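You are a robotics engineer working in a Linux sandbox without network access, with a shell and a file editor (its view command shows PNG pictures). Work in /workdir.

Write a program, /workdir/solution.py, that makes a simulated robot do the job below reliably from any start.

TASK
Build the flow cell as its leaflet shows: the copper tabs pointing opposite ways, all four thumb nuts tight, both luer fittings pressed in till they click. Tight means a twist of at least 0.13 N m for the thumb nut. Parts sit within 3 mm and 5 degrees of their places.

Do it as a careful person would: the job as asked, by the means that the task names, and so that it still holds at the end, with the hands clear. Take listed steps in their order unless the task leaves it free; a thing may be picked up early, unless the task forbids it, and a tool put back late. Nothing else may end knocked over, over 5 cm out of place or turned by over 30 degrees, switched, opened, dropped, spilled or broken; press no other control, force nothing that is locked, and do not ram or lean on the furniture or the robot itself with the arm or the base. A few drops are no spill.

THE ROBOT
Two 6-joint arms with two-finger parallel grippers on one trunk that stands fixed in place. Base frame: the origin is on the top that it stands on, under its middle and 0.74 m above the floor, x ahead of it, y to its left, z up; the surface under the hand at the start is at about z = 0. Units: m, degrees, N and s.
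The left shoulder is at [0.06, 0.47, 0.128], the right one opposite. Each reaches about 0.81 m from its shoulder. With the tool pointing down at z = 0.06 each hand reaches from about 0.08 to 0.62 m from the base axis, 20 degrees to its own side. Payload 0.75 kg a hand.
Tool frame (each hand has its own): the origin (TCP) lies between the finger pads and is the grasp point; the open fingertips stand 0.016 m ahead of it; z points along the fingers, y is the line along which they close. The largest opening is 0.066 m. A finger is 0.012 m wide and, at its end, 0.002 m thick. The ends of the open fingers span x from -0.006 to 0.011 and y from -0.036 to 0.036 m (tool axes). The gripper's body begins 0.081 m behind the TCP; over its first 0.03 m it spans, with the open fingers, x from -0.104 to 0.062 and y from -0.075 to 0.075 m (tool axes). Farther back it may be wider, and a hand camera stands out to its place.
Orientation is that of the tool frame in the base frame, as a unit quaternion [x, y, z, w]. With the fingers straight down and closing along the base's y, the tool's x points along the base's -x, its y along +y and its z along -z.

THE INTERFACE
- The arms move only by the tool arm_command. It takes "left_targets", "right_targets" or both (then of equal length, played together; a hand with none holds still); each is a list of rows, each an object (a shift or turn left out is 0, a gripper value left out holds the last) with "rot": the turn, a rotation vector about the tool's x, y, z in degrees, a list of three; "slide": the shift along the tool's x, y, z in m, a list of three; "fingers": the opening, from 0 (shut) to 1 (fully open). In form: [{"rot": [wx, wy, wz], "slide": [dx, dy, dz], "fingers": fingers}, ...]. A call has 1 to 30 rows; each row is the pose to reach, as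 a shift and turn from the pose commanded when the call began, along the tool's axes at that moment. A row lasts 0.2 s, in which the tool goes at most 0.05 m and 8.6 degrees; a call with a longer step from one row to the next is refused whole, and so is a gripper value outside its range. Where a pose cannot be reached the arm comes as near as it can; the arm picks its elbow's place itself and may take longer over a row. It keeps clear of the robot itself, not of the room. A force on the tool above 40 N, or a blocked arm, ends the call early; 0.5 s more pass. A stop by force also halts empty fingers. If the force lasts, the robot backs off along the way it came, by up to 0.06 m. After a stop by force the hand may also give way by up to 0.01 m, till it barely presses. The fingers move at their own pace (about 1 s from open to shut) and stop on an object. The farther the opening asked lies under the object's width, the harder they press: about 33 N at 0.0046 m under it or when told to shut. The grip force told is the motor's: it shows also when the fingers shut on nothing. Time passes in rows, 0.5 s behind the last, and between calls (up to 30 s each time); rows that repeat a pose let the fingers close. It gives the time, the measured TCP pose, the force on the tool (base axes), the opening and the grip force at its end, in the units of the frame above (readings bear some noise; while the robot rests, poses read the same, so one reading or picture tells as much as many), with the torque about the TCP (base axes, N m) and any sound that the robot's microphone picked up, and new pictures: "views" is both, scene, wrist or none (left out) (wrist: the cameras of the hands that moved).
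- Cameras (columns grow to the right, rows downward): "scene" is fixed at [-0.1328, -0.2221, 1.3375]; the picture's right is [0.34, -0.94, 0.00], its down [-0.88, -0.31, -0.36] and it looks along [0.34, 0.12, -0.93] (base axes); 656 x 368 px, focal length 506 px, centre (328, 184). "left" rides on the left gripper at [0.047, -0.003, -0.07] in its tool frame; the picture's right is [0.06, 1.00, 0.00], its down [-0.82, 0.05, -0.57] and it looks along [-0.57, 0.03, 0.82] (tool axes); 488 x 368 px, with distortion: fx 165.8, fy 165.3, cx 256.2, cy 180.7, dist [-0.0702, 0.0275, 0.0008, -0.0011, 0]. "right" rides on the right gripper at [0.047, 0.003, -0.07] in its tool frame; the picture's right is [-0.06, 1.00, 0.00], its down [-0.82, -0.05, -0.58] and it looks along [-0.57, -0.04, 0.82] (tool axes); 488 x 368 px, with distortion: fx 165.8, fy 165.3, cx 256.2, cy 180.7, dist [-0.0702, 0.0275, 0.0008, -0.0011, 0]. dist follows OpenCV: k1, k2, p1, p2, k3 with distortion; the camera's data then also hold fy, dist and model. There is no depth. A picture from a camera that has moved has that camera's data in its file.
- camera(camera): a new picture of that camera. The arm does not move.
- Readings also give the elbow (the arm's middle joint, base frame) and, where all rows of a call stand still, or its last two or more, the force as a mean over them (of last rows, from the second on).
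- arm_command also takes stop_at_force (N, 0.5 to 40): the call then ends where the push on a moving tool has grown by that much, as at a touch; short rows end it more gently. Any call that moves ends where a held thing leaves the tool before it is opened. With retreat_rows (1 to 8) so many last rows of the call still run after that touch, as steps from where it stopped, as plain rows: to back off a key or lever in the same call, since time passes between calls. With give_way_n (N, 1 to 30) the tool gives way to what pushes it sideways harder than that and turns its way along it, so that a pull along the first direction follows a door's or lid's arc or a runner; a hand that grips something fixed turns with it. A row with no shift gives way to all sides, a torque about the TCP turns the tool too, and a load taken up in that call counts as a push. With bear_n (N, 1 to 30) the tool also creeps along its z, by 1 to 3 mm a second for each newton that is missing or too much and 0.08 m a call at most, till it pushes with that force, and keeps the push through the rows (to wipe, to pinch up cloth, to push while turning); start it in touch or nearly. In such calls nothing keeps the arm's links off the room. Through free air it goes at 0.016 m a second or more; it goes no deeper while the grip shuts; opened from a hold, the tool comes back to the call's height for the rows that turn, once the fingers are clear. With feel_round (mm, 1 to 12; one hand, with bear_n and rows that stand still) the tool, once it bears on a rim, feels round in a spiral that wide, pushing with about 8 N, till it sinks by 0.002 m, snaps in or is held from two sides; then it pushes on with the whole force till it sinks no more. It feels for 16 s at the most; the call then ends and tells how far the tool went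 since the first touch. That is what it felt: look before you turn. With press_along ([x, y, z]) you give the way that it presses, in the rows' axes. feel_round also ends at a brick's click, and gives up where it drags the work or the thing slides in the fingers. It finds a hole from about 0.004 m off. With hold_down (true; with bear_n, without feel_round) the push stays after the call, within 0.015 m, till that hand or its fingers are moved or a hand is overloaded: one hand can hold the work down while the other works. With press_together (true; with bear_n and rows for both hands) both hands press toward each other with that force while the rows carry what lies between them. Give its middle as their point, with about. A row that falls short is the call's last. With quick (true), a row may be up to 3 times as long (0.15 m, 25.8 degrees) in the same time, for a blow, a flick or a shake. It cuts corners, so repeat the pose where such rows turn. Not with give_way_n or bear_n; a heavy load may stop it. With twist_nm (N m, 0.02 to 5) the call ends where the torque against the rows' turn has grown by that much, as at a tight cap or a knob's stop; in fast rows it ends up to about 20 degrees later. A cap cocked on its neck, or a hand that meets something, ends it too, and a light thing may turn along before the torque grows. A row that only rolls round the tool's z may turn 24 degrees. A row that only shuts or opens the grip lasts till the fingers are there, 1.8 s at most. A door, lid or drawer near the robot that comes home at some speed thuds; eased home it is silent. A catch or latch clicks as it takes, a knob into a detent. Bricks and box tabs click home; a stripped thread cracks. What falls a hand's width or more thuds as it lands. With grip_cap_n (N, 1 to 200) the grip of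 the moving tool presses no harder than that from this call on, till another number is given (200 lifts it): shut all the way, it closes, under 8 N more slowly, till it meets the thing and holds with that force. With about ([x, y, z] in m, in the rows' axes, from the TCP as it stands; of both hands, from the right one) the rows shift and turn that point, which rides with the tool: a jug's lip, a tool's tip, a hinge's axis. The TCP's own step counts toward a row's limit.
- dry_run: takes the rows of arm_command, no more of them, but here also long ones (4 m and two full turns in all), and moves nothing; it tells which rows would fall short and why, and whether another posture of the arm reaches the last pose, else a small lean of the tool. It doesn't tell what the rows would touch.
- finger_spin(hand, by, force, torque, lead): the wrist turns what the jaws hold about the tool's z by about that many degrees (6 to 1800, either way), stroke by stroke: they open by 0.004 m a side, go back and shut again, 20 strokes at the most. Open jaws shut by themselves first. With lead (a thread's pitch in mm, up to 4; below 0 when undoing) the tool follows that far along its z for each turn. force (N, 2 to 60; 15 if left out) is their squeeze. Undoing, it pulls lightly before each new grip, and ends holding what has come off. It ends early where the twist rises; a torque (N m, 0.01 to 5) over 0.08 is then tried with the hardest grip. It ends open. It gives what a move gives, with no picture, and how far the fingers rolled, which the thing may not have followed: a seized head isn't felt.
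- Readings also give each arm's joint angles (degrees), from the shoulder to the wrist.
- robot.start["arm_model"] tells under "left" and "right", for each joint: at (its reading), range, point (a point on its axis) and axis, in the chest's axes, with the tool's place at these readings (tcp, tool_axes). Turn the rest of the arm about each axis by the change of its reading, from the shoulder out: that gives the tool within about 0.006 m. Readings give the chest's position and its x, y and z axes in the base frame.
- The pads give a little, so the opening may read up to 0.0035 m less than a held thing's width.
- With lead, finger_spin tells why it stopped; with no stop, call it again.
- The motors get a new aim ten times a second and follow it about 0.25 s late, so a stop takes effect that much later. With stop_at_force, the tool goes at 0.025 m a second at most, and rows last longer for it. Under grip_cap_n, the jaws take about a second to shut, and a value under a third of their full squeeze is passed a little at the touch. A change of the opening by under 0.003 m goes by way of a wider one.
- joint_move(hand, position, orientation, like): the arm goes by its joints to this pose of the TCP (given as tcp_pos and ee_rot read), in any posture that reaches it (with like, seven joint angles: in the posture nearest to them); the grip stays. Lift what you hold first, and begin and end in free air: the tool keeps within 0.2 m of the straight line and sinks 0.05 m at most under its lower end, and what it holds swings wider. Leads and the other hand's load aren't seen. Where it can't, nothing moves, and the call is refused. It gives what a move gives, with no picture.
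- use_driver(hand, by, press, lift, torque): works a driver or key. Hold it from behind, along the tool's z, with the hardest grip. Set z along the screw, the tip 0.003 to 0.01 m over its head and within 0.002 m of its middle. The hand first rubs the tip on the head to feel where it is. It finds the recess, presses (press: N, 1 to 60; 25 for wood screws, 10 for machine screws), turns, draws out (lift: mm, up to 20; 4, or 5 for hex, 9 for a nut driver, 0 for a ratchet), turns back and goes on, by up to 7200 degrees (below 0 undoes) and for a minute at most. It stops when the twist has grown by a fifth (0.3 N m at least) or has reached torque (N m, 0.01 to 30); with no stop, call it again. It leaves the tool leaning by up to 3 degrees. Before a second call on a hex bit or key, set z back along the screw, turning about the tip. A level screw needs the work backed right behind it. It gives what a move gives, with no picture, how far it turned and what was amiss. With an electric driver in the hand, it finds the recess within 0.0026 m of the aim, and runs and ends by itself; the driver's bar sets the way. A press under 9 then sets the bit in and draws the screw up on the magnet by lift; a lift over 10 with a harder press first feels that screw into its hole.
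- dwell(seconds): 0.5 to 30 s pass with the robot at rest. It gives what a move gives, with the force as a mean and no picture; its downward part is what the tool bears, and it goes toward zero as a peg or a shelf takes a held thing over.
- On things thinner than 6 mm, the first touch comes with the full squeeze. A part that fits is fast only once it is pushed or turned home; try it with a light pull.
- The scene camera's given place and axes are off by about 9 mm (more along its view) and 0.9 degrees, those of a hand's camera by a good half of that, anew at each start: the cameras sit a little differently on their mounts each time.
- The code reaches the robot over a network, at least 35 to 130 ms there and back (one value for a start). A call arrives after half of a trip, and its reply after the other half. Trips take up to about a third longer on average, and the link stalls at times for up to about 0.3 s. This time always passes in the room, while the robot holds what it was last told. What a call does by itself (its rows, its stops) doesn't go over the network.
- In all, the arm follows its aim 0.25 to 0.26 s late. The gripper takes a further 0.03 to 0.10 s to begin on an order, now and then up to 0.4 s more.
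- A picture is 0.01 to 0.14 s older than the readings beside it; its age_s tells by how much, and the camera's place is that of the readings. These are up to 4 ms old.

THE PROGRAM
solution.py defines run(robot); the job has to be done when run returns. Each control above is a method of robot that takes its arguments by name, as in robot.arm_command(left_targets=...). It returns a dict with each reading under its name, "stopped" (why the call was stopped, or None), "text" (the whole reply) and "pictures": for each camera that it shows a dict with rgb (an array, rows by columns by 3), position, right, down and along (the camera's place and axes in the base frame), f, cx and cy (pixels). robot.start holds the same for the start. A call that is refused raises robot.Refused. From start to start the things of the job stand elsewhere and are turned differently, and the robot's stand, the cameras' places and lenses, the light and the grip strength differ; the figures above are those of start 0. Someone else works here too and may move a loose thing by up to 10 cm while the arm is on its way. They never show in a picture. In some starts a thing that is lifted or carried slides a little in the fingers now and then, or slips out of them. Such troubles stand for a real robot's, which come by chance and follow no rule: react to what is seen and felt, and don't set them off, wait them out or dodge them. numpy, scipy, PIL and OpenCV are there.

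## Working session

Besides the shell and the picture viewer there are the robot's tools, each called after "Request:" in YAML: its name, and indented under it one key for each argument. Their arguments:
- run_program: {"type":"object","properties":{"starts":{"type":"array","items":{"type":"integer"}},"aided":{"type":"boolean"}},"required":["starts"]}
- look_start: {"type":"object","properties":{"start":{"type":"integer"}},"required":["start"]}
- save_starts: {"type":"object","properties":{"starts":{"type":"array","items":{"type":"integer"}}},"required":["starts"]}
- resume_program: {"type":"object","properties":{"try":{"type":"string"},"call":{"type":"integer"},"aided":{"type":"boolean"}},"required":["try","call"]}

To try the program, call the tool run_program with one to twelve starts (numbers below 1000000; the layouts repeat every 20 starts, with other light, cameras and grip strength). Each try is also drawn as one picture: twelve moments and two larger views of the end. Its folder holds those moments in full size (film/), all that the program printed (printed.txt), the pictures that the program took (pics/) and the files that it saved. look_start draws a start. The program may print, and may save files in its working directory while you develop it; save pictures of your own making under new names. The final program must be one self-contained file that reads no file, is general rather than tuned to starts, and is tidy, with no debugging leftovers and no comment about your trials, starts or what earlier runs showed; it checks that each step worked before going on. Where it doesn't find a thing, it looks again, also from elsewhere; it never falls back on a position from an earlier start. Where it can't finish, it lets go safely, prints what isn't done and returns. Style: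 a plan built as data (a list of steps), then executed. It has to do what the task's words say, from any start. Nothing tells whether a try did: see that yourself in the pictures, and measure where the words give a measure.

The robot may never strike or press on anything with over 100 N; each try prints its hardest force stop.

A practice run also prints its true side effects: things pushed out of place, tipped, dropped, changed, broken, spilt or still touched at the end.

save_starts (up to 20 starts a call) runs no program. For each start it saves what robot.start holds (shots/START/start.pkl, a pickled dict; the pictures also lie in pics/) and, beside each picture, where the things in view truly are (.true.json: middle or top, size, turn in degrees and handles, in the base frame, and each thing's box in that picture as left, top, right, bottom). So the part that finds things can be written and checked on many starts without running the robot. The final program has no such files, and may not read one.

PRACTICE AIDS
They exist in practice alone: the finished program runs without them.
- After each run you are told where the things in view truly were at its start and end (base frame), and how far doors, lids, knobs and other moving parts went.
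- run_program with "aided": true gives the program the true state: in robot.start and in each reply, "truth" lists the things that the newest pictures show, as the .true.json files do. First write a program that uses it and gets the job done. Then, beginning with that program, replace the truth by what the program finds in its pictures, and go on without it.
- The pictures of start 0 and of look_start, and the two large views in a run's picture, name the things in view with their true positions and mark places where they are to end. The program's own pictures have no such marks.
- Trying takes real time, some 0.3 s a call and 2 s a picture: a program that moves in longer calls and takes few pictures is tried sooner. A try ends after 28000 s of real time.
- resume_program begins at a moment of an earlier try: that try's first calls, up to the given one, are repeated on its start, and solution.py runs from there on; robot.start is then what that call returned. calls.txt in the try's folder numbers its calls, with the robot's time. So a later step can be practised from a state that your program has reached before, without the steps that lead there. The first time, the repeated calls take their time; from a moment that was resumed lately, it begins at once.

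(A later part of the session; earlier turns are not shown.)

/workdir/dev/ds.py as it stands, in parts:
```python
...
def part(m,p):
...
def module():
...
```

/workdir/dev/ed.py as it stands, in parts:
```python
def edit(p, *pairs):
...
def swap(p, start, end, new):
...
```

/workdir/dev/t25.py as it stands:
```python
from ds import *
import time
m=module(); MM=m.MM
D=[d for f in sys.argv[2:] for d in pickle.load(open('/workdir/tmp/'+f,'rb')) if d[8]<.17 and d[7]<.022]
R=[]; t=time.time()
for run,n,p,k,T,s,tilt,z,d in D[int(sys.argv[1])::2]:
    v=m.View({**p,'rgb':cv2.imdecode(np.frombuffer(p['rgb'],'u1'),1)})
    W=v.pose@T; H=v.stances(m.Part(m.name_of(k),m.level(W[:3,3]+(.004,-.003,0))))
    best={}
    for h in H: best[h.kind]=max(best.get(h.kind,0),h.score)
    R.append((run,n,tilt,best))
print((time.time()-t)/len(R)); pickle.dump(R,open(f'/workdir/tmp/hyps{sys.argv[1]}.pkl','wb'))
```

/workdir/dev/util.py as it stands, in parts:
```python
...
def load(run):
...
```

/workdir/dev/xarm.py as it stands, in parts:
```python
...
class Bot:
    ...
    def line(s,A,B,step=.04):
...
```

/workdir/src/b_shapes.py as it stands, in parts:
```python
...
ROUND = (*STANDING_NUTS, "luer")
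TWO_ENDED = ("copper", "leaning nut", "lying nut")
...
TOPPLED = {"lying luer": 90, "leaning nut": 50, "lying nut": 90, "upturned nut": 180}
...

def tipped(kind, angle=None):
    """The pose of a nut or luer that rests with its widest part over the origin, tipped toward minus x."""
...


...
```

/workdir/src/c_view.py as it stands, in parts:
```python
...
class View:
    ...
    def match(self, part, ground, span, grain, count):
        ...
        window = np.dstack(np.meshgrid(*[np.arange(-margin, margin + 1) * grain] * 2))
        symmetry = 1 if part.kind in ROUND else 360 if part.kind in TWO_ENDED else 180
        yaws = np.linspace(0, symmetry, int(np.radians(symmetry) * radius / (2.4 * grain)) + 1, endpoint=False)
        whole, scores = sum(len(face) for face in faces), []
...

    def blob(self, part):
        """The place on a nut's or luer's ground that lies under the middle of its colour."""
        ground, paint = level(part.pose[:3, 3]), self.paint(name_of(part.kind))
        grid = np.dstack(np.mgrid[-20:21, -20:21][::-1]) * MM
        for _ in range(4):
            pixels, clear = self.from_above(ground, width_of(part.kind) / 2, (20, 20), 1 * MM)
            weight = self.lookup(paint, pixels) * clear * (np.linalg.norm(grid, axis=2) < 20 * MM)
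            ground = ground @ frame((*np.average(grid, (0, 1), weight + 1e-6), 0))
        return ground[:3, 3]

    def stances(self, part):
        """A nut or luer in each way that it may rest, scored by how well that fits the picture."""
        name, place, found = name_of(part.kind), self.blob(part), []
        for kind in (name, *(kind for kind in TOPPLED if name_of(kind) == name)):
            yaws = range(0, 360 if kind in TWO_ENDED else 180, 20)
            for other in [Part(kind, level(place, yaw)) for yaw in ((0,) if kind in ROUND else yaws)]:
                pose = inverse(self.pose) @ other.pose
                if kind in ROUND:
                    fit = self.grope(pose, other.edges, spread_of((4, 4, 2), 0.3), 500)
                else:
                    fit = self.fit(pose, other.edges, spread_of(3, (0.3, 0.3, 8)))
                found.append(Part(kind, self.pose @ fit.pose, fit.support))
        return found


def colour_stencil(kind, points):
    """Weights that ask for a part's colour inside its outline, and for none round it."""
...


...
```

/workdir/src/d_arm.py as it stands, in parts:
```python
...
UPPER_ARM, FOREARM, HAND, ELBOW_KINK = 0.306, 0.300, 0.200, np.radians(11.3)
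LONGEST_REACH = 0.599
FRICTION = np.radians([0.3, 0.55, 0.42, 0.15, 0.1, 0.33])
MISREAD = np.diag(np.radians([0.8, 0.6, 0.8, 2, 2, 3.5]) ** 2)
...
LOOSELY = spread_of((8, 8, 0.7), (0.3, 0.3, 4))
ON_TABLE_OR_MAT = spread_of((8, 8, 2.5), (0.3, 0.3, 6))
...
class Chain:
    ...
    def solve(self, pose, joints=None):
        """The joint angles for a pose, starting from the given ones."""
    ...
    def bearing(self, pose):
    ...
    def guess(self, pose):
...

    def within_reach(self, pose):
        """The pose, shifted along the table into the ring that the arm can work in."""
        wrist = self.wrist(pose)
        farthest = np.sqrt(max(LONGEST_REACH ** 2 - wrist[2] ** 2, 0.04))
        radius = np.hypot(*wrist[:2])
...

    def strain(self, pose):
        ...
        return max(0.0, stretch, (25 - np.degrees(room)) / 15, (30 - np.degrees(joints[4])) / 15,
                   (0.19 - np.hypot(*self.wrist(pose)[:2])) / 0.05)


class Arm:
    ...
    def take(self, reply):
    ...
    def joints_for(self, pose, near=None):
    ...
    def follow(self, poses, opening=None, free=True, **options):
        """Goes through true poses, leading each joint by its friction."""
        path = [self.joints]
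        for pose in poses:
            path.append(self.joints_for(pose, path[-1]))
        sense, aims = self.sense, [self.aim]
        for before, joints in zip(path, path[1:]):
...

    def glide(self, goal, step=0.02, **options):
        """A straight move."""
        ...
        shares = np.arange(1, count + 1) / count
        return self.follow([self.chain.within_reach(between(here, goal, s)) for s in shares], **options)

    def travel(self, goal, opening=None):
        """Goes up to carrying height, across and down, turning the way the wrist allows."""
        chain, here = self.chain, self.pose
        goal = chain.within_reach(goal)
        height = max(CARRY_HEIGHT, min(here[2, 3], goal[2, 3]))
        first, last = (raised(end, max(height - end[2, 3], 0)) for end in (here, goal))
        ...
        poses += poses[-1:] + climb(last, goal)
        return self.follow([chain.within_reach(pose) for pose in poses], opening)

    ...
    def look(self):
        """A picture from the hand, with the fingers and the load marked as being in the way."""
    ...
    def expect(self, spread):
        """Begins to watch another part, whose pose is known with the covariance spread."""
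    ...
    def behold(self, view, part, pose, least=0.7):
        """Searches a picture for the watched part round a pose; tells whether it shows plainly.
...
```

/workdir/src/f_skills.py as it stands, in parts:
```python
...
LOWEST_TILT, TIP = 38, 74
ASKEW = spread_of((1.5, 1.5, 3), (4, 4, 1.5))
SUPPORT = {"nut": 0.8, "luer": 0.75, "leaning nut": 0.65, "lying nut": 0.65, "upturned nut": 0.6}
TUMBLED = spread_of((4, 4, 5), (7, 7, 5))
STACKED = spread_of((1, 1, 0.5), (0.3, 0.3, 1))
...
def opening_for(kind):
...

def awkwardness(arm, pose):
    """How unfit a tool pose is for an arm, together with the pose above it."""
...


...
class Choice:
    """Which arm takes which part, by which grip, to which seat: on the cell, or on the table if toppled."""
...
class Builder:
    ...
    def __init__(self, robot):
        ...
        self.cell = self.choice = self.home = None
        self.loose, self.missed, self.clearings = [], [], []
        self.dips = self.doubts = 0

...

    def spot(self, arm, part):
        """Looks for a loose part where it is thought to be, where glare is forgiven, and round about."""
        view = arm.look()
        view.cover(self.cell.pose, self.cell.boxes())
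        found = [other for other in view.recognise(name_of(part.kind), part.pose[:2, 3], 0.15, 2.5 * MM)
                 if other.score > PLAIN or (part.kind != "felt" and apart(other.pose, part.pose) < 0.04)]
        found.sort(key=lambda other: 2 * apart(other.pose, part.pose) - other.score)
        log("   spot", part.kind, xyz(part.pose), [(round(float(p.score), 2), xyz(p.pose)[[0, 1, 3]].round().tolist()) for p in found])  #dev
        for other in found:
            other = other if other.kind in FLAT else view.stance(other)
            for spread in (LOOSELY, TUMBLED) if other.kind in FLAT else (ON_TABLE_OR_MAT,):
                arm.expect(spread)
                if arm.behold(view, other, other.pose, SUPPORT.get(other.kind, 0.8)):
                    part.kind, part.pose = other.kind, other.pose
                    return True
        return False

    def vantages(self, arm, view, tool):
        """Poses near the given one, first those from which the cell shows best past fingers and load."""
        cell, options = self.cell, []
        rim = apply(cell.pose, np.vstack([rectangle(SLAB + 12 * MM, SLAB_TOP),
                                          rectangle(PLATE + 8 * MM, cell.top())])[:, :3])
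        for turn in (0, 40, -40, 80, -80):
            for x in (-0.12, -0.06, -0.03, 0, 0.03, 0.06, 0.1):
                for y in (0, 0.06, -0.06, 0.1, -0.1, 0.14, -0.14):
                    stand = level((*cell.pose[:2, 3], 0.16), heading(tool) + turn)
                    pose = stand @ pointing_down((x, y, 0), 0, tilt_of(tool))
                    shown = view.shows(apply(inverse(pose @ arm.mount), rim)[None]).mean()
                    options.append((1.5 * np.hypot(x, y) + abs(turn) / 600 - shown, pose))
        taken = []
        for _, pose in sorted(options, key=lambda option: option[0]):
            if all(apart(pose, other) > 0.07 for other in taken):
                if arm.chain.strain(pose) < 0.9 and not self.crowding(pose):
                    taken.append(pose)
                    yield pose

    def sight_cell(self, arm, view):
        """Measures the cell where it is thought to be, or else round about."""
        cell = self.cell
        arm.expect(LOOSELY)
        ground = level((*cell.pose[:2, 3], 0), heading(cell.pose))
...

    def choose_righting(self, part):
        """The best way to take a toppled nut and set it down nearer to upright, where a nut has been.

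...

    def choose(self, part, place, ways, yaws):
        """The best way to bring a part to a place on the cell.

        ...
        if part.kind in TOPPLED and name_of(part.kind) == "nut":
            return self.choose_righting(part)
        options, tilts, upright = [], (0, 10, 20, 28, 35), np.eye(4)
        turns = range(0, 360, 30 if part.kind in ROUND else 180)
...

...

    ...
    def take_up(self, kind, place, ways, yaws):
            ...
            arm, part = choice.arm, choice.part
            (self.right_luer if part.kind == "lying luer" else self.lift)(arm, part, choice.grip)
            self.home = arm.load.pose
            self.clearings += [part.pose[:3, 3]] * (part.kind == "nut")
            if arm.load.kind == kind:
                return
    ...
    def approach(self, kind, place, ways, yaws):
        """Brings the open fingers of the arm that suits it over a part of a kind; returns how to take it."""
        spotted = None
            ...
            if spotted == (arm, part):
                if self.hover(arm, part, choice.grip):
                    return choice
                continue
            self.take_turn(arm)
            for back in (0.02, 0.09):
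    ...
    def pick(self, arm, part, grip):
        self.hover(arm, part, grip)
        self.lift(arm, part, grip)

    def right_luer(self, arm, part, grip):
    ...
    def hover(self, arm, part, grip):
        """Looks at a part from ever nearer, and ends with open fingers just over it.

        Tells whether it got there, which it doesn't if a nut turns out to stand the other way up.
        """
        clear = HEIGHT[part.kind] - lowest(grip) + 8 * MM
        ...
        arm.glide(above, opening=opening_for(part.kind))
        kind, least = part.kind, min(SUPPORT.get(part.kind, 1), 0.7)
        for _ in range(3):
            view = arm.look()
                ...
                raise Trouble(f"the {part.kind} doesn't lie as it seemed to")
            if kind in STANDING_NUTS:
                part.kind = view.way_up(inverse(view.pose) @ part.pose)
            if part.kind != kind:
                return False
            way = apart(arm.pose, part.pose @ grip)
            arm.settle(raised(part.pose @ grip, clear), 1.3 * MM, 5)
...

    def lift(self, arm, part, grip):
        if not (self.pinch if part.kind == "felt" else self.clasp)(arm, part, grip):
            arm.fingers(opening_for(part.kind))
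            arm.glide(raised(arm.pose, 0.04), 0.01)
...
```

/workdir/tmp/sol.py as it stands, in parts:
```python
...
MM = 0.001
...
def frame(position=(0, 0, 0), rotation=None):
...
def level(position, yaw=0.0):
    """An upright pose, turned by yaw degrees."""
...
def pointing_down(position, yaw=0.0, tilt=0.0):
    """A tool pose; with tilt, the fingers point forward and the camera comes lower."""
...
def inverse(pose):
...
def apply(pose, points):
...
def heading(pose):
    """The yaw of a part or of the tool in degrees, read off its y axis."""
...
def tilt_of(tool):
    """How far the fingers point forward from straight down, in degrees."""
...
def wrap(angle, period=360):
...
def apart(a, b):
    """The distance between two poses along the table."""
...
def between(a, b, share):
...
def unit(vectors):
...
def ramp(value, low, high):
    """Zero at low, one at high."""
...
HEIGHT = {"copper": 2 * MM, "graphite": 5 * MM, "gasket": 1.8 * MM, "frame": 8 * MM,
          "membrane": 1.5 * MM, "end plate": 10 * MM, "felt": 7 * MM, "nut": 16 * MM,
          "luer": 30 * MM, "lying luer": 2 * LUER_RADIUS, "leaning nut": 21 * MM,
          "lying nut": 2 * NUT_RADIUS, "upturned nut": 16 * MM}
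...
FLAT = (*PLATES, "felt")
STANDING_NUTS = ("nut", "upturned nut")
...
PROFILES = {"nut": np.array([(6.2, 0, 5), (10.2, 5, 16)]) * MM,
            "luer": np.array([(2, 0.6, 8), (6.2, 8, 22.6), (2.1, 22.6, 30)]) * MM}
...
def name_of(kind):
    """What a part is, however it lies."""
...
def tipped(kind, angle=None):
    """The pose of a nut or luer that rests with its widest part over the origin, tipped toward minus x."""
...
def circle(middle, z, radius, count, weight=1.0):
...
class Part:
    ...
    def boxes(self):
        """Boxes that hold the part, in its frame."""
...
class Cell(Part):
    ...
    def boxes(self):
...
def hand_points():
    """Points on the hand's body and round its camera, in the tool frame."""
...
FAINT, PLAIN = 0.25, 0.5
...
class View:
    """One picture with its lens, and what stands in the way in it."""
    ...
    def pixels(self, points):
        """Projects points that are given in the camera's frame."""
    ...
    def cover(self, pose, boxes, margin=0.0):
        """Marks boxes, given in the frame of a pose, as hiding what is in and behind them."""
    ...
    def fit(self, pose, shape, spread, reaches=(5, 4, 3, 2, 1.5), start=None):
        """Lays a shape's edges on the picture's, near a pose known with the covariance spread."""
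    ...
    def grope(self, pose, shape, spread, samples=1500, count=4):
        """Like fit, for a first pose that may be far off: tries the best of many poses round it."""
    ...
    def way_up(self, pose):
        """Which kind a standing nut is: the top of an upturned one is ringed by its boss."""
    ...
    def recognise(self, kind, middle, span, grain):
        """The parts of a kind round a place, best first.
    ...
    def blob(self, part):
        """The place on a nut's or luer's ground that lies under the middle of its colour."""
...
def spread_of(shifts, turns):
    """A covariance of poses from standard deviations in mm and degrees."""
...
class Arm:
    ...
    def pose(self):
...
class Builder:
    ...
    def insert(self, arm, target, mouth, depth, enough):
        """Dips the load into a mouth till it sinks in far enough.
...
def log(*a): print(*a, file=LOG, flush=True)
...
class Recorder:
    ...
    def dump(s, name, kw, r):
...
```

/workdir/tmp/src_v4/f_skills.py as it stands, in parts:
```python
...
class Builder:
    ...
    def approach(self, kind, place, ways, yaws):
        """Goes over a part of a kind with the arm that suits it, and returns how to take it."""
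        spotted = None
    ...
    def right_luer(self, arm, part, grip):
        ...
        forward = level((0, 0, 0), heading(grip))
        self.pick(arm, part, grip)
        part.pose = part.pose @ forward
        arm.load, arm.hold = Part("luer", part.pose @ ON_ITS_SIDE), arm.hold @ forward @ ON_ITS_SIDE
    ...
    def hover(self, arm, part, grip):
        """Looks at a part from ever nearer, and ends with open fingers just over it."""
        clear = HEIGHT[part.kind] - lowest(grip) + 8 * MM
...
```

View /workdir/tmp/a.png

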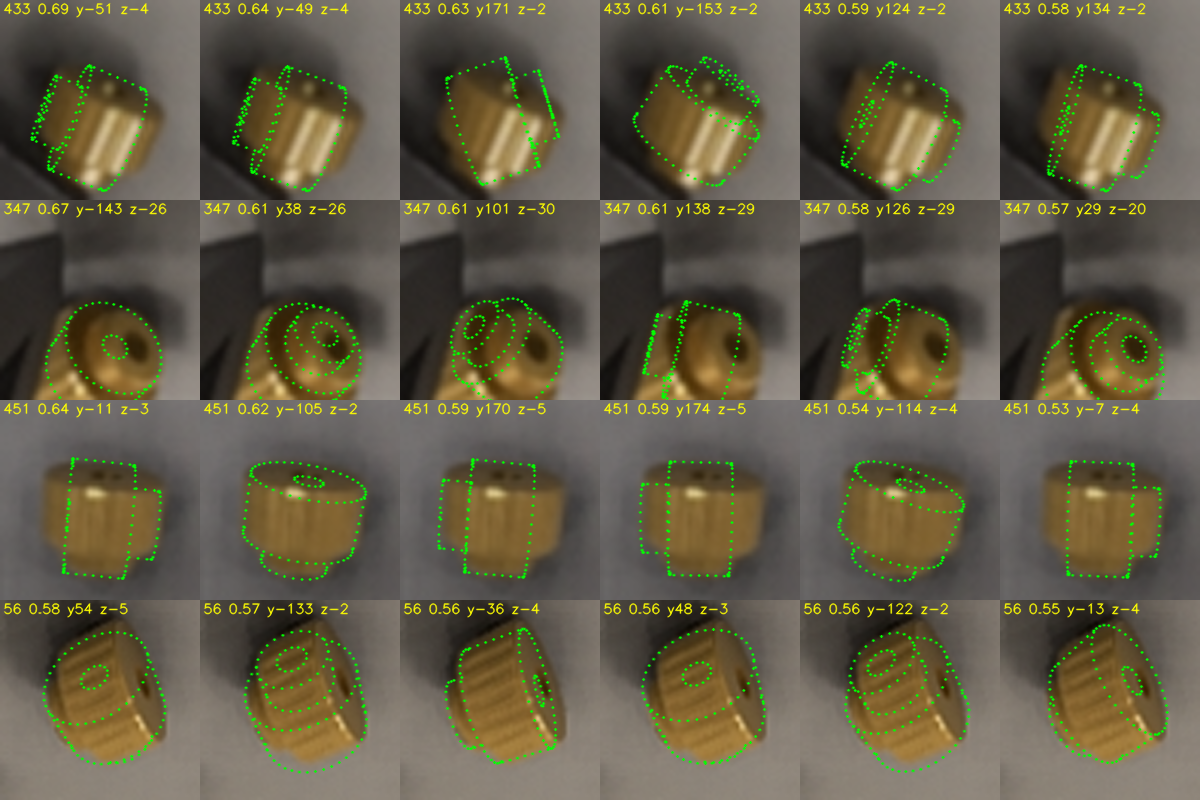

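```bash
cd /workdir/dev && cat > t28.py <<'E'
from ds import *
import time
m=module(); MM=m.MM
from numpy import linalg
def shadow(v,part,box,S=4):
    P=m.inverse(v.pose)@part.pose@(m.tipped(part.kind) if part.kind in m.TOPPLED else np.eye(4))
    M=np.zeros(((box[3]-box[1])*S,(box[2]-box[0])*S),'u1')
    for r,a,b in m.PROFILES[m.name_of(part.kind)]:
        U=v.pixels(m.apply(P,np.vstack([m.circle((0,0),z,r,24)[:,:3] for z in (a,b)])))
        cv2.fillConvexPoly(M,cv2.convexHull(np.round((U-box[:2]+.5)*S-.5).astype('i4')),255)
    return cv2.resize(M,None,fx=1/S,fy=1/S,interpolation=cv2.INTER_AREA)/255.
def stances(v,part):
    name=m.name_of(part.kind); place=v.blob(part); T=m.inverse(v.pose)@m.level(place)
    c=v.pixels(m.apply(T,[(0,0,.01)]))[0]; r=int(v.focal[0]*.026/T[2,3])+3
    box=np.array([max(int(c[0]-r),0),max(int(c[1]-r),0),min(int(c[0]+r),487),min(int(c[1]+r),367)])
    paint=v.paint(name)[box[1]:box[3],box[0]:box[2]]; g=np.dstack(np.mgrid[:paint.shape[0],:paint.shape[1]][::-1]); out=[]
    for kind in (name,*(k for k in m.TOPPLED if m.name_of(k)==name)):
        for yaw in ((0,) if kind in m.ROUND else range(0,360 if kind in m.TWO_ENDED else 180,12)):
            p=m.Part(kind,m.level(place,yaw))
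            for _ in range(2):
                S=shadow(v,p,box); near=cv2.dilate(S,np.ones((7,7)))*paint
                d=np.average(g,(0,1),near+1e-9)-np.average(g,(0,1),S+1e-9)
                T=m.inverse(v.pose)@p.pose; sc=np.clip(np.sqrt(S.sum()/(near.sum()+1e-6)),.97,1.03)
                p.pose=v.pose@m.frame((*(d/v.focal*T[2,3]),0))@m.frame(T[:3,3]*(sc-1))@T
            S=shadow(v,p,box); iou=np.minimum(S,paint).sum()/np.maximum(S,paint*(cv2.dilate(S,np.ones((7,7)))>0)).sum()
            f=v.fit(m.inverse(v.pose)@p.pose,p.edges,m.spread_of(1.5,(.3,.3,4)),(2,1.5))
            out.append((kind,yaw,iou,f.support,f.pose))
    return out
if __name__=='__main__':
    D=[d for f in sys.argv[2:] for d in pickle.load(open('/workdir/tmp/'+f,'rb')) if d[8]<.17 and d[7]<.022]
    R=[]; t=time.time()
    for run,n,p,k,T,s,tilt,z,d in D[int(sys.argv[1])::2]:
        v=m.View({**p,'rgb':cv2.imdecode(np.frombuffer(p['rgb'],'u1'),1)})
        W=v.pose@T
        if abs(W[2,3])>.012 and 'nut' in k: continue
        R.append((run,n,tilt,stances(v,m.Part(m.name_of(k),m.level(W[:3,3]+(.004,-.003,0))))))
    print((time.time()-t)/len(R)); pickle.dump(R,open(f'/workdir/tmp/hyps{sys.argv[1]}.pkl','wb'))
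E
(python3 t28.py 0 luers1.pkl nuts2.pkl & python3 t28.py 1 luers1.pkl nuts2.pkl; wait); cat > t29.py <<'E'
import pickle,numpy as np,collections
R=sorted(pickle.load(open('/workdir/tmp/hyps0.pkl','rb'))+pickle.load(open('/workdir/tmp/hyps1.pkl','rb')),key=lambda r:r[:2])
for a,c in ((1,0),(0,1),(2/3,1/3)):
  G=collections.defaultdict(list); print('iou',a,'edge',c)
  for run,n,tilt,H in R:
    b={}
    for h in H: b[h[0]]=max(b.get(h[0],0),a*h[2]+c*h[3])
    name='luer' if 'luer' in b else 'nut'
    k=name if tilt<20 else 'leaning nut' if tilt<70 else 'lying '+name if tilt<140 else 'upturned nut'
    st=('nut','upturned nut'); same=st if k in st else (k,)
    G[k].append((round(max(b[x] for x in same)-max(v for x,v in b.items() if x not in same),2),round(max(b[x] for x in same),2),run[-2:],n))
  for k,v in G.items(): print(' ',k,len(v),' '.join('%.2f/%.2f:%s-%d'%x for x in sorted(v)[:5]),'med %.2f'%np.median([x[0] for x in v]),'low %.2f'%min(x[1] for x in v))
E
python3 t29.py
```

```text
0.8238677573653886
0.9557877351652901
iou 1 edge 0
  luer 30 0.05/0.84:65-981 0.11/0.86:41-1267 0.14/0.91:68-1380 0.16/0.89:74-1048 0.16/0.90:67-1056 med 0.20 low 0.84
  lying luer 16 0.03/0.88:03-1116 0.04/0.90:03-1072 0.05/0.91:63-1181 0.06/0.92:63-1053 0.07/0.78:43-876 med 0.08 low 0.78
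  nut 19 -0.02/0.80:04-20 -0.01/0.80:04-191 -0.01/0.84:06-55 -0.00/0.91:06-20 0.00/0.95:07-46 med 0.01 low 0.73
  lying nut 26 -0.03/0.87:01-176 -0.01/0.92:01-70 0.00/0.95:05-136 0.01/0.90:06-433 0.01/0.95:05-205 med 0.02 low 0.87
  leaning nut 5 0.00/0.89:06-39 0.03/0.94:01-157 0.03/0.96:04-245 0.03/0.96:08-127 0.03/0.97:08-142 med 0.03 low 0.89
  upturned nut 10 -0.01/0.88:04-97 0.01/0.96:05-53 0.02/0.95:05-57 0.02/0.96:07-68 0.02/0.96:07-77 med 0.03 low 0.88
iou 0 edge 1
  luer 30 0.11/0.62:74-1048 0.15/0.67:69-1115 0.20/0.71:52-996 0.22/0.75:65-981 0.23/0.78:67-1056 med 0.30 low 0.62
  lying luer 16 0.21/0.79:43-926 0.21/0.83:03-1116 0.22/0.81:03-1072 0.25/0.81:63-955 0.28/0.89:63-1181 med 0.34 low 0.77
  nut 19 0.28/0.92:06-565 0.31/0.98:06-20 0.33/0.92:01-124 0.33/0.98:07-24 0.34/0.82:05-226 med 0.38 low 0.82
  lying nut 26 0.12/0.82:01-70 0.14/0.82:06-433 0.14/0.96:05-77 0.18/0.82:06-451 0.18/0.89:08-180 med 0.27 low 0.82
  leaning nut 5 0.33/0.88:08-142 0.35/0.93:01-157 0.37/0.89:08-127 0.41/1.00:06-39 0.51/1.00:04-245 med 0.37 low 0.88
  upturned nut 10 0.08/0.73:07-68 0.10/0.84:07-77 0.11/0.87:07-83 0.15/0.85:07-71 0.16/0.87:05-53 med 0.17 low 0.73
iou 0.6666666666666666 edge 0.3333333333333333
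  luer 30 0.11/0.81:65-981 0.14/0.80:74-1048 0.19/0.86:67-1056 0.21/0.82:74-1019 0.21/0.86:41-1267 med 0.23 low 0.80
  lying luer 16 0.09/0.86:03-1116 0.10/0.87:03-1072 0.12/0.81:43-926 0.13/0.90:63-1181 0.14/0.88:63-955 med 0.17 low 0.81
  nut 19 0.11/0.93:06-20 0.12/0.94:01-124 0.12/0.95:06-565 0.13/0.96:01-20 0.13/0.96:01-194 med 0.14 low 0.76
  lying nut 26 0.04/0.89:01-70 0.06/0.97:05-77 0.07/0.87:06-433 0.07/0.94:04-62 0.07/0.95:04-173 med 0.11 low 0.87
  leaning nut 5 0.13/0.94:08-142 0.14/0.94:01-157 0.14/0.94:08-127 0.15/0.93:06-39 0.21/0.97:04-245 med 0.14 low 0.93
  upturned nut 10 0.05/0.92:07-77 0.05/0.94:07-83 0.06/0.88:07-68 0.06/0.93:05-53 0.07/0.94:07-71 med 0.08 low 0.86
```

```bash
cd /workdir/dev && cat > t30.py <<'E'
from ds import *
import time,collections
m=module(); MM=m.MM
D=[d for f in ('luers1.pkl','nuts2.pkl') for d in pickle.load(open('/workdir/tmp/'+f,'rb')) if d[8]<.17 and d[7]<.022]
def stances(v,part,step,sp,reach,shift):
    name=m.name_of(part.kind); place=v.blob(part); out=[]
    for kind in (name,*(k for k in m.TOPPLED if m.name_of(k)==name)):
        for yaw in ((0,) if kind in m.ROUND else range(0,360 if kind in m.TWO_ENDED else 180,step)):
            p=m.Part(kind,m.level(place,yaw)@m.frame((-shift*MM*(kind in m.TWO_ENDED),0,0)))
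            T=m.inverse(v.pose)@p.pose
            f=v.grope(T,p.edges,m.spread_of((3,3,2),.3),300) if kind in m.ROUND else v.fit(T,p.edges,sp,reach)
            out.append((kind,yaw,0,f.support))
    return out
for cfg in eval(sys.argv[1]):
  G=collections.defaultdict(list)
  for run,n,p,k,T,s,tilt,z,d in D:
    v=m.View({**p,'rgb':cv2.imdecode(np.frombuffer(p['rgb'],'u1'),1)}); W=v.pose@T
    if (abs(W[2,3])>.012 and 'nut' in k) or (tilt<20 and n%3): continue
    H=stances(v,m.Part(m.name_of(k),m.level(W[:3,3]+(.004,-.003,0))),cfg[0],m.spread_of(cfg[1],(.3,.3,4)),cfg[2],cfg[3]); b={}
    for h in H: b[h[0]]=max(b.get(h[0],0),h[3])
    name='luer' if 'luer' in b else 'nut'
    k=name if tilt<20 else 'leaning nut' if tilt<70 else 'lying '+name if tilt<140 else 'upturned nut'
    st=('nut','upturned nut'); same=st if k in st else (k,)
    G[k].append((round(max(b[x] for x in same)-max(v for x,v in b.items() if x not in same),2),round(max(b[x] for x in same),2),run[-2:],n))
  print(cfg,*['\n  %s %d '%(k,len(v))+' '.join('%.2f/%.2f:%s-%d'%x for x in sorted(v)[:3])+' med %.2f'%np.median([x[0] for x in v])+' low %.2f'%min(x[1] for x in v) for k,v in G.items()],flush=True)
E
(python3 t30.py "[(12,1.5,(2,1.5),0),(12,2,(3,2,1.5),0)]" > /tmp/o1 & python3 t30.py "[(12,1.5,(2,1.5),1.5),(12,2,(3,2,1.5),1.5)]" >/tmp/o2; wait); cat /tmp/o1 /tmp/o2
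```

```text
(12, 1.5, (2, 1.5), 0) 
  lying luer 16 0.12/0.83:43-876 0.19/0.91:43-926 0.23/0.86:03-1116 med 0.31 low 0.81 
  luer 10 0.23/0.72:52-996 0.27/0.83:65-981 0.32/0.90:67-1056 med 0.35 low 0.72 
  lying nut 26 -0.20/0.48:01-176 -0.07/0.58:01-141 -0.07/0.61:07-246 med 0.17 low 0.48 
  leaning nut 5 0.18/1.00:04-245 0.22/0.88:08-142 0.28/0.93:08-127 med 0.28 low 0.88 
  upturned nut 10 0.14/0.73:07-68 0.15/0.88:07-77 0.17/0.84:04-97 med 0.33 low 0.73 
  nut 4 0.34/0.98:05-36 0.35/0.98:05-255 0.35/0.98:07-24 med 0.35 low 0.98
(12, 2, (3, 2, 1.5), 0) 
  lying luer 16 0.17/0.87:43-876 0.19/0.91:43-926 0.21/0.85:63-955 med 0.33 low 0.81 
  luer 10 0.22/0.78:70-1035 0.23/0.72:52-996 0.23/0.83:65-981 med 0.34 low 0.72 
  lying nut 26 -0.10/0.55:01-141 -0.08/0.63:06-433 -0.06/0.58:04-56 med 0.22 low 0.55 
  leaning nut 5 0.18/1.00:04-245 0.21/0.87:08-142 0.29/0.93:08-127 med 0.29 low 0.87 
  upturned nut 10 0.07/0.73:07-68 0.07/0.84:04-97 0.15/0.88:07-77 med 0.24 low 0.73 
  nut 4 0.31/0.98:05-36 0.35/0.98:07-24 0.36/0.98:05-255 med 0.35 low 0.98
(12, 1.5, (2, 1.5), 1.5) 
  lying luer 16 0.12/0.83:43-876 0.19/0.91:43-926 0.23/0.86:03-1116 med 0.31 low 0.81 
  luer 10 0.23/0.72:52-996 0.27/0.83:65-981 0.32/0.90:67-1056 med 0.35 low 0.72 
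  lying nut 26 -0.09/0.62:01-70 -0.03/0.68:08-60 0.13/0.84:06-433 med 0.21 low 0.62 
  leaning nut 5 0.18/1.00:04-245 0.21/0.87:08-142 0.27/0.92:08-127 med 0.27 low 0.87 
  upturned nut 10 0.09/0.73:07-68 0.13/0.84:04-97 0.15/0.85:07-71 med 0.20 low 0.73 
  nut 4 0.34/0.98:07-24 0.35/0.98:05-36 0.38/0.98:05-255 med 0.36 low 0.98
(12, 2, (3, 2, 1.5), 1.5) 
  lying luer 16 0.17/0.87:43-876 0.19/0.91:43-926 0.21/0.85:63-955 med 0.33 low 0.81 
  luer 10 0.22/0.78:70-1035 0.23/0.72:52-996 0.23/0.83:65-981 med 0.34 low 0.72 
  lying nut 26 -0.03/0.67:08-60 -0.01/0.70:01-70 0.14/0.96:05-77 med 0.24 low 0.67 
  leaning nut 5 0.18/1.00:04-245 0.21/0.87:08-142 0.27/0.92:08-127 med 0.27 low 0.87 
  upturned nut 10 0.07/0.73:07-68 0.12/0.84:04-97 0.16/0.87:05-53 med 0.20 low 0.73 
  nut 4 0.31/0.98:05-36 0.35/0.98:07-24 0.38/0.98:05-255 med 0.36 low 0.98
```

```bash
cd /workdir/dev && cat > /tmp/e6.py <<'E'
import sys; sys.path.insert(0,'/workdir/dev')
from ed import *
swap('c_view.py','    def blob(self, part):','def colour_stencil','''    def blob(self, part):
        """The pixel in the middle of a nut's or luer's colour."""
        point = apply(inverse(self.pose) @ part.pose, (0, 0, 10 * MM))
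        middle, radius = self.pixels(point), self.focal[0] * 19 * MM / point[2]
        paint, grid = self.paint(name_of(part.kind)) * self.clear, np.indices(self.clear.shape)[::-1].T
        for _ in range(4):
            middle = np.average(grid, (0, 1), paint.T * (np.linalg.norm(grid - middle, axis=2) < radius) + 1e-9)
        return middle

    def stances(self, part):
        """A nut or luer in each way that it may rest, scored by how well that fits the picture."""
        name, middle, found = name_of(part.kind), self.blob(part), []
        for kind in (name, *(kind for kind in TOPPLED if name_of(kind) == name)):
            for yaw in range(0, symmetry_of(kind), 12):
                shape, pose = Part(kind, part.pose).edges, inverse(self.pose) @ level(part.pose[:3, 3], yaw)
                for _ in range(2):
                    outline = self.pixels(apply(pose, shape(inverse(pose)[:3, 3])[:, :3]))
                    moments = cv2.moments(cv2.convexHull(outline.astype(np.float32)))
                    miss = middle - np.array([moments["m10"], moments["m01"]]) / (moments["m00"] + 1e-9)
                    pose = frame((*(miss / self.focal * pose[2, 3]), 0)) @ pose
                fit = self.fit(pose, shape, spread_of(2, (0.3, 0.3, 4)), (3, 2, 1.5))
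                found.append(Part(kind, self.pose @ fit.pose, fit.support))
        return found


''')
edit('c_view.py',('''        symmetry = 1 if part.kind in ROUND else 360 if part.kind in TWO_ENDED else 180
''','''        symmetry = symmetry_of(part.kind)
'''))
edit('b_shapes.py',('''def tipped(kind''','''def symmetry_of(kind):
    """By how many degrees a part has to be turned to look the same again."""
    return 1 if kind in ROUND else 360 if kind in TWO_ENDED else 180


def tipped(kind'''))
E
python3 /tmp/e6.py; sed -i 's/if d\[8\]<.17 and d\[7\]<.022\]/if d[8]<.17 and d[7]<.022 and not d[0].endswith("108")]/' t25.py; (python3 t25.py 0 luers1.pkl nuts2.pkl nuts1.pkl & python3 t25.py 1 luers1.pkl nuts2.pkl nuts1.pkl; wait); python3 t27.py; python3 - <<'E'
import pickle,numpy as np
R=pickle.load(open('/workdir/tmp/hyps0.pkl','rb'))+pickle.load(open('/workdir/tmp/hyps1.pkl','rb'))
print(sorted(round(float(b['nut']),2) for r,n,t,b in R if t<20 and 'nut' in b)[:12], sorted(round(float(b['nut']),2) for r,n,t,b in R if 20<t<160 and 'nut' in b)[-6:])
E
```

```text
1.9787333036990875
1.9626891613006592
nut 106 [(0.16, 0.86, '59', 473), (0.17, 0.91, '74', 583), (0.2, 0.94, '59', 471), (0.23, 0.78, '74', 513), (0.23, 0.85, '74', 508), (0.23, 0.95, '69', 431)] 0.35
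luer 30 [(0.22, 0.69, '74', 1048), (0.22, 0.7, '52', 996), (0.3, 0.74, '60', 898), (0.3, 0.77, '69', 1115), (0.31, 0.81, '65', 981), (0.32, 0.76, '69', 1118)] 0.37
lying luer 16 [(0.24, 0.89, '63', 955), (0.25, 0.93, '43', 876), (0.26, 0.89, '43', 926), (0.28, 0.91, '03', 1116), (0.29, 0.93, '43', 816), (0.3, 0.93, '03', 1072)] 0.33999999999999997
upturned nut 12 [(-0.0, 0.77, '61', 405), (0.03, 0.82, '07', 77), (0.04, 0.72, '07', 68), (0.07, 0.83, '04', 97), (0.12, 0.84, '07', 71), (0.14, 0.89, '07', 83)] 0.17
lying nut 22 [(-0.1, 0.42, '01', 176), (0.11, 0.82, '01', 70), (0.15, 0.87, '04', 62), (0.15, 0.96, '05', 77), (0.21, 0.87, '06', 433), (0.22, 0.97, '07', 222)] 0.3
leaning nut 3 [(0.37, 0.95, '01', 157), (0.41, 1.0, '06', 39), (0.49, 1.0, '04', 245)] 0.41
[0.78, 0.85, 0.86, 0.9, 0.91, 0.93, 0.94, 0.94, 0.94, 0.94, 0.94, 0.94] [0.61, 0.64, 0.64, 0.66, 0.66, 0.71]
```

```bash
cd /workdir/dev && cat > /tmp/e7.py <<'E'
import sys; sys.path.insert(0,'/workdir/dev')
from ed import *
edit('d_arm.py',
('LONGEST_REACH = 0.599\n','LONGEST_REACH, SIDE_ROOM = 0.599, 0.09\n'),
('''    def within_reach(self, pose):
        """The pose, shifted along the table into the ring that the arm can work in."""
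        wrist = self.wrist(pose)
''','''    def overhang(self, pose):
        """How far the wrist or the upper arm stands out to the robot's side, where a wall may be."""
        wrist = self.wrist(pose)[:2] * np.sign(self.shoulder[1])
        return max(wrist[1] + 0.03, UPPER_ARM * np.sin(self.guess(pose)[1]) * unit(wrist)[1])

    def within_reach(self, pose, side_room=SIDE_ROOM):
        """The pose, shifted along the table to where the arm can work."""
        while self.overhang(pose) > side_room:
            pose = frame((0, -2 * MM * np.sign(self.shoulder[1]), 0)) @ pose
        wrist = self.wrist(pose)
'''),
('''                   (0.19 - np.hypot(*self.wrist(pose)[:2])) / 0.05)''','''                   (0.19 - np.hypot(*self.wrist(pose)[:2])) / 0.05, (self.overhang(pose) - 0.06) / 0.06)'''),
('''        path = [self.joints]
        for pose in poses:
            path.append(self.joints_for(pose, path[-1]))
''','''        path, side_room = [self.joints], max(SIDE_ROOM, self.chain.overhang(self.pose) + 3 * MM)
        for pose in poses:
            path.append(self.joints_for(self.chain.within_reach(pose, side_room), path[-1]))
'''),
('''        return self.follow([self.chain.within_reach(between(here, goal, s)) for s in shares], **options)
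''','''        return self.follow([between(here, goal, share) for share in shares], **options)

    def bend_elbow(self):
        """Draws the hand in by the joints, since a straight elbow may fold the wrong way along a line."""
        goal = frame((*-0.05 * unit(self.chain.wrist(self.read)[:2]), 0)) @ self.read
        like = np.insert(np.degrees(self.chain.solve(goal)), 2, 0)
        self.take(self.robot.joint_move(hand=self.side, position=goal[:3, 3].tolist(), like=like.tolist(),
                                        orientation=Rotation.from_matrix(goal[:3, :3]).as_quat().tolist()))
        self.aim, self.sense = self.read if self.reply["stopped"] else goal, np.zeros(6)
'''),
('''        chain, here = self.chain, self.pose
        goal = chain.within_reach(goal)
''','''        if self.joints[2] < ELBOW_KINK + np.radians(7):
            self.bend_elbow()
        chain, here = self.chain, self.pose
        goal = chain.within_reach(goal)
'''),
('''        return self.follow([chain.within_reach(pose) for pose in poses], opening)''','''        return self.follow(poses, opening)'''))
edit('f_skills.py',
('''        self.loose, self.missed, self.clearings = [], [], []''','''        self.loose, self.missed, self.taken = [], [], []'''),
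('''SUPPORT = {"nut": 0.8, "luer": 0.75, "leaning nut": 0.65, "lying nut": 0.65, "upturned nut": 0.6}
''',''))
swap('f_skills.py','    def spot(self','    def vantages','''    def spot(self, arm, part):
        """Looks for a loose part where it is thought to be, where glare is forgiven, and round about."""
        view = arm.look()
        view.cover(self.cell.pose, self.cell.boxes())
        found = [other for other in view.recognise(name_of(part.kind), part.pose[:2, 3], 0.15, 2.5 * MM)
                 if other.score > PLAIN or (part.kind != "felt" and apart(other.pose, part.pose) < 0.04)]
        found.sort(key=lambda other: 2 * apart(other.pose, part.pose) - other.score)
        log("   spot", part.kind, xyz(part.pose), [(round(float(p.score), 2), xyz(p.pose)[[0, 1, 3]].round().tolist()) for p in found])  #dev
        for other in found:
            for spread in (LOOSELY, TUMBLED) if other.kind in FLAT else (ON_TABLE_OR_MAT,):
                arm.expect(spread)
                seen = arm.behold(view, other, other.pose, 0.8 if other.kind in FLAT else 0.85)
                if seen or (other.kind not in FLAT and other.score > PLAIN - 0.15):
                    part.kind, part.pose = other.kind, other.pose
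                    return part.kind in FLAT or self.examine(arm, part)
        return False

    def examine(self, arm, part):
        """Finds out from near by how a nut or luer rests, from more sides while there is doubt.

        Tells whether there is one at all.
        """
        here, scores = arm.pose, 0
        side = np.sign(wrap(arm.chain.bearing(here) - heading(here)))
        for looks, turn in enumerate((0, 45, -30), 1):
            place = (*part.pose[:2, 3], HEIGHT[part.kind] + 0.044)
            arm.glide(pointing_down(place, heading(here) + side * turn, tilt_of(here)), opening=opening_for(part.kind))
            view = arm.look()
            stances = view.stances(part)
            scores = scores + np.array([other.score + 0.05 * (other.kind in ROUND) for other in stances])
            best = stances[scores.argmax()]
            rival = max(score for other, score in zip(stances, scores) if not rest_alike(other, best))
            log("   stance", view.tag[0], best.kind, xyz(best.pose), round(scores.max() / looks, 2), round(scores.max() - rival, 2))  #dev
            if scores.max() - rival > 0.15:
                break
        part.kind = view.way_up(inverse(view.pose) @ best.pose) if best.kind in STANDING_NUTS else best.kind
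        part.pose = level((*best.pose[:2, 3], 0), heading(best.pose) * (best.kind not in ROUND))
        arm.expect(ON_TABLE_OR_MAT)
        return scores.max() / looks > 0.6

''')
edit('f_skills.py',('''def awkwardness(arm''','''def rest_alike(a, b):
    if a.kind in ROUND:
        return b.kind in ROUND
    return a.kind == b.kind and abs(wrap(heading(a.pose) - heading(b.pose), symmetry_of(a.kind))) < 30


def awkwardness(arm'''))
swap('f_skills.py','    def choose_righting','    def choose(self','''    def venture(self, arm, tool):
        """Like cost, for a hand that leans low: it had better keep over ground where parts have lain."""
        points = apply(tool, hand_points())
        known = np.array([part.pose[:2, 3] for part in (self.cell, *self.taken, *self.loose)])
        ways = np.linalg.norm(points[points[:, 2] < 0.08, None, :2] - known, axis=2).min(1)
        return self.cost(arm, tool) + 2 * ramp(ways.max(initial=0), 0.08, 0.14)

    def rightings(self, arm, part):
        """Ways to take a toppled nut and set it down nearer to upright, where a nut has stood.

        The hand can tip it by little less than a right angle. If the nut lies askew for that, it is only moved.
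        """
        kind, left = part.kind, max(TOPPLED[part.kind] - TIP, 0)
        clearings = [other for other in self.taken if other.kind == "nut"] or [part]
        places = [level(other.pose[:3, 3], yaw) for other in clearings for yaw in range(0, 360, 30)]
        steep, tip = grip_on(kind, 0, LOWEST_TILT), tipped(kind, left) @ inverse(tipped(kind))
        again = np.array([self.venture(arm, place @ steep) for place in places])
        giving = np.array([self.venture(arm, place @ tip @ steep) for place in places]) + again * (left > 30)
        for turn in range(0, 360, 30 if kind in ROUND else 360):
            turned = level((0, 0, 0), turn)
            yield Choice(self.venture(arm, part.pose @ turned @ steep) + giving.min(), arm, part,
                         turned @ steep, places[giving.argmin()] @ tip @ inverse(turned))
        for turn in range(0, 360, 90 if kind in ROUND else 180):
            for grip in (grip_on(kind, turn, tilt) for tilt in (0, 15, 30)):
                cost, index = min((again[i] + self.venture(arm, places[i] @ grip), i) for i in again.argsort()[:4])
                yield Choice(self.venture(arm, part.pose @ grip) + cost + giving.min() + 0.5, arm, part, grip, places[index])

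''')
edit('f_skills.py',
('''            return self.choose_righting(part)
''','''            return min((way for arm in self.arms for way in self.rightings(arm, part)), key=lambda way: way.cost)
'''),
('''            self.clearings += [part.pose[:3, 3]] * (part.kind == "nut")
''','''            self.taken.append(Part(part.kind, part.pose))
'''),
('''(self.right_luer if part.kind == "lying luer" else self.lift)''','''(self.right_luer if part.kind == "lying luer" else self.pick)'''),
('''        """Brings the open fingers of the arm that suits it over a part of a kind; returns how to take it."""''','''        """Goes over a part of a kind with the arm that suits it, and returns how to take it."""'''),
('''                if self.hover(arm, part, choice.grip):
                    return choice
                continue
''','''                return choice
'''),
('''        self.lift(arm, part, grip)
        part.pose = part.pose @ forward''','''        self.pick(arm, part, grip)
        part.pose = part.pose @ forward'''),
('''just over it.

        Tells whether it got there, which it doesn't if a nut turns out to stand the other way up.
        """''','''just over it."""'''),
('''        kind, least = part.kind, min(SUPPORT.get(part.kind, 1), 0.7)
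''','''        least = 0.7 if part.kind in FLAT else 0.6
'''),
('''            if kind in STANDING_NUTS:
                part.kind = view.way_up(inverse(view.pose) @ part.pose)
            if part.kind != kind:
                return False
''',''),
('''                break
        return True

    def lift''','''                break

    def lift'''))
E
python3 /tmp/e7.py; grep -n "def approach" -A28 ../src/f_skills.py
```

```text
327:    def approach(self, kind, place, ways, yaws):
328-        """Goes over a part of a kind with the arm that suits it, and returns how to take it."""
329-        spotted = None
330-        for _ in range(8):
331-            choice = min((self.choose(part, place, ways, yaws) for part in self.search(kind)),
332-                         key=lambda choice: choice.cost)
333-            arm, part = choice.arm, choice.part
334-            log("CHOICE", kind, arm.side, round(choice.cost + 4 * part.score, 2), "tilt", round(180 - lean(choice.grip)), xyz(part.pose), "call", self.robot.n)  #dev
335-            if spotted == (arm, part):
336-                return choice
337-            self.take_turn(arm)
338-            for back in (0.02, 0.09):
339-                tool = part.pose @ choice.grip
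340-                tilt = 10 if part.kind in TOPPLED else tilt_of(tool)
341-                stand = level((*tool[:2, 3], CARRY_HEIGHT + 0.005), heading(tool))
342-                arm.travel(stand @ pointing_down((-back - 0.1 * np.tan(np.radians(tilt)), 0, 0), 0, tilt), FULL_OPENING)
343-                if self.spot(arm, part):
344-                    spotted, part.score = (arm, part), 1.5
345-                    break
346-            else:
347-                self.loose.remove(part)
348-                self.missed.append(part)
349-        raise Trouble(f"no {kind} stays in sight")
350-
351-    def pick(self, arm, part, grip):
352-        self.hover(arm, part, grip)
353-        self.lift(arm, part, grip)
354-
355-    def right_luer(self, arm, part, grip):
```

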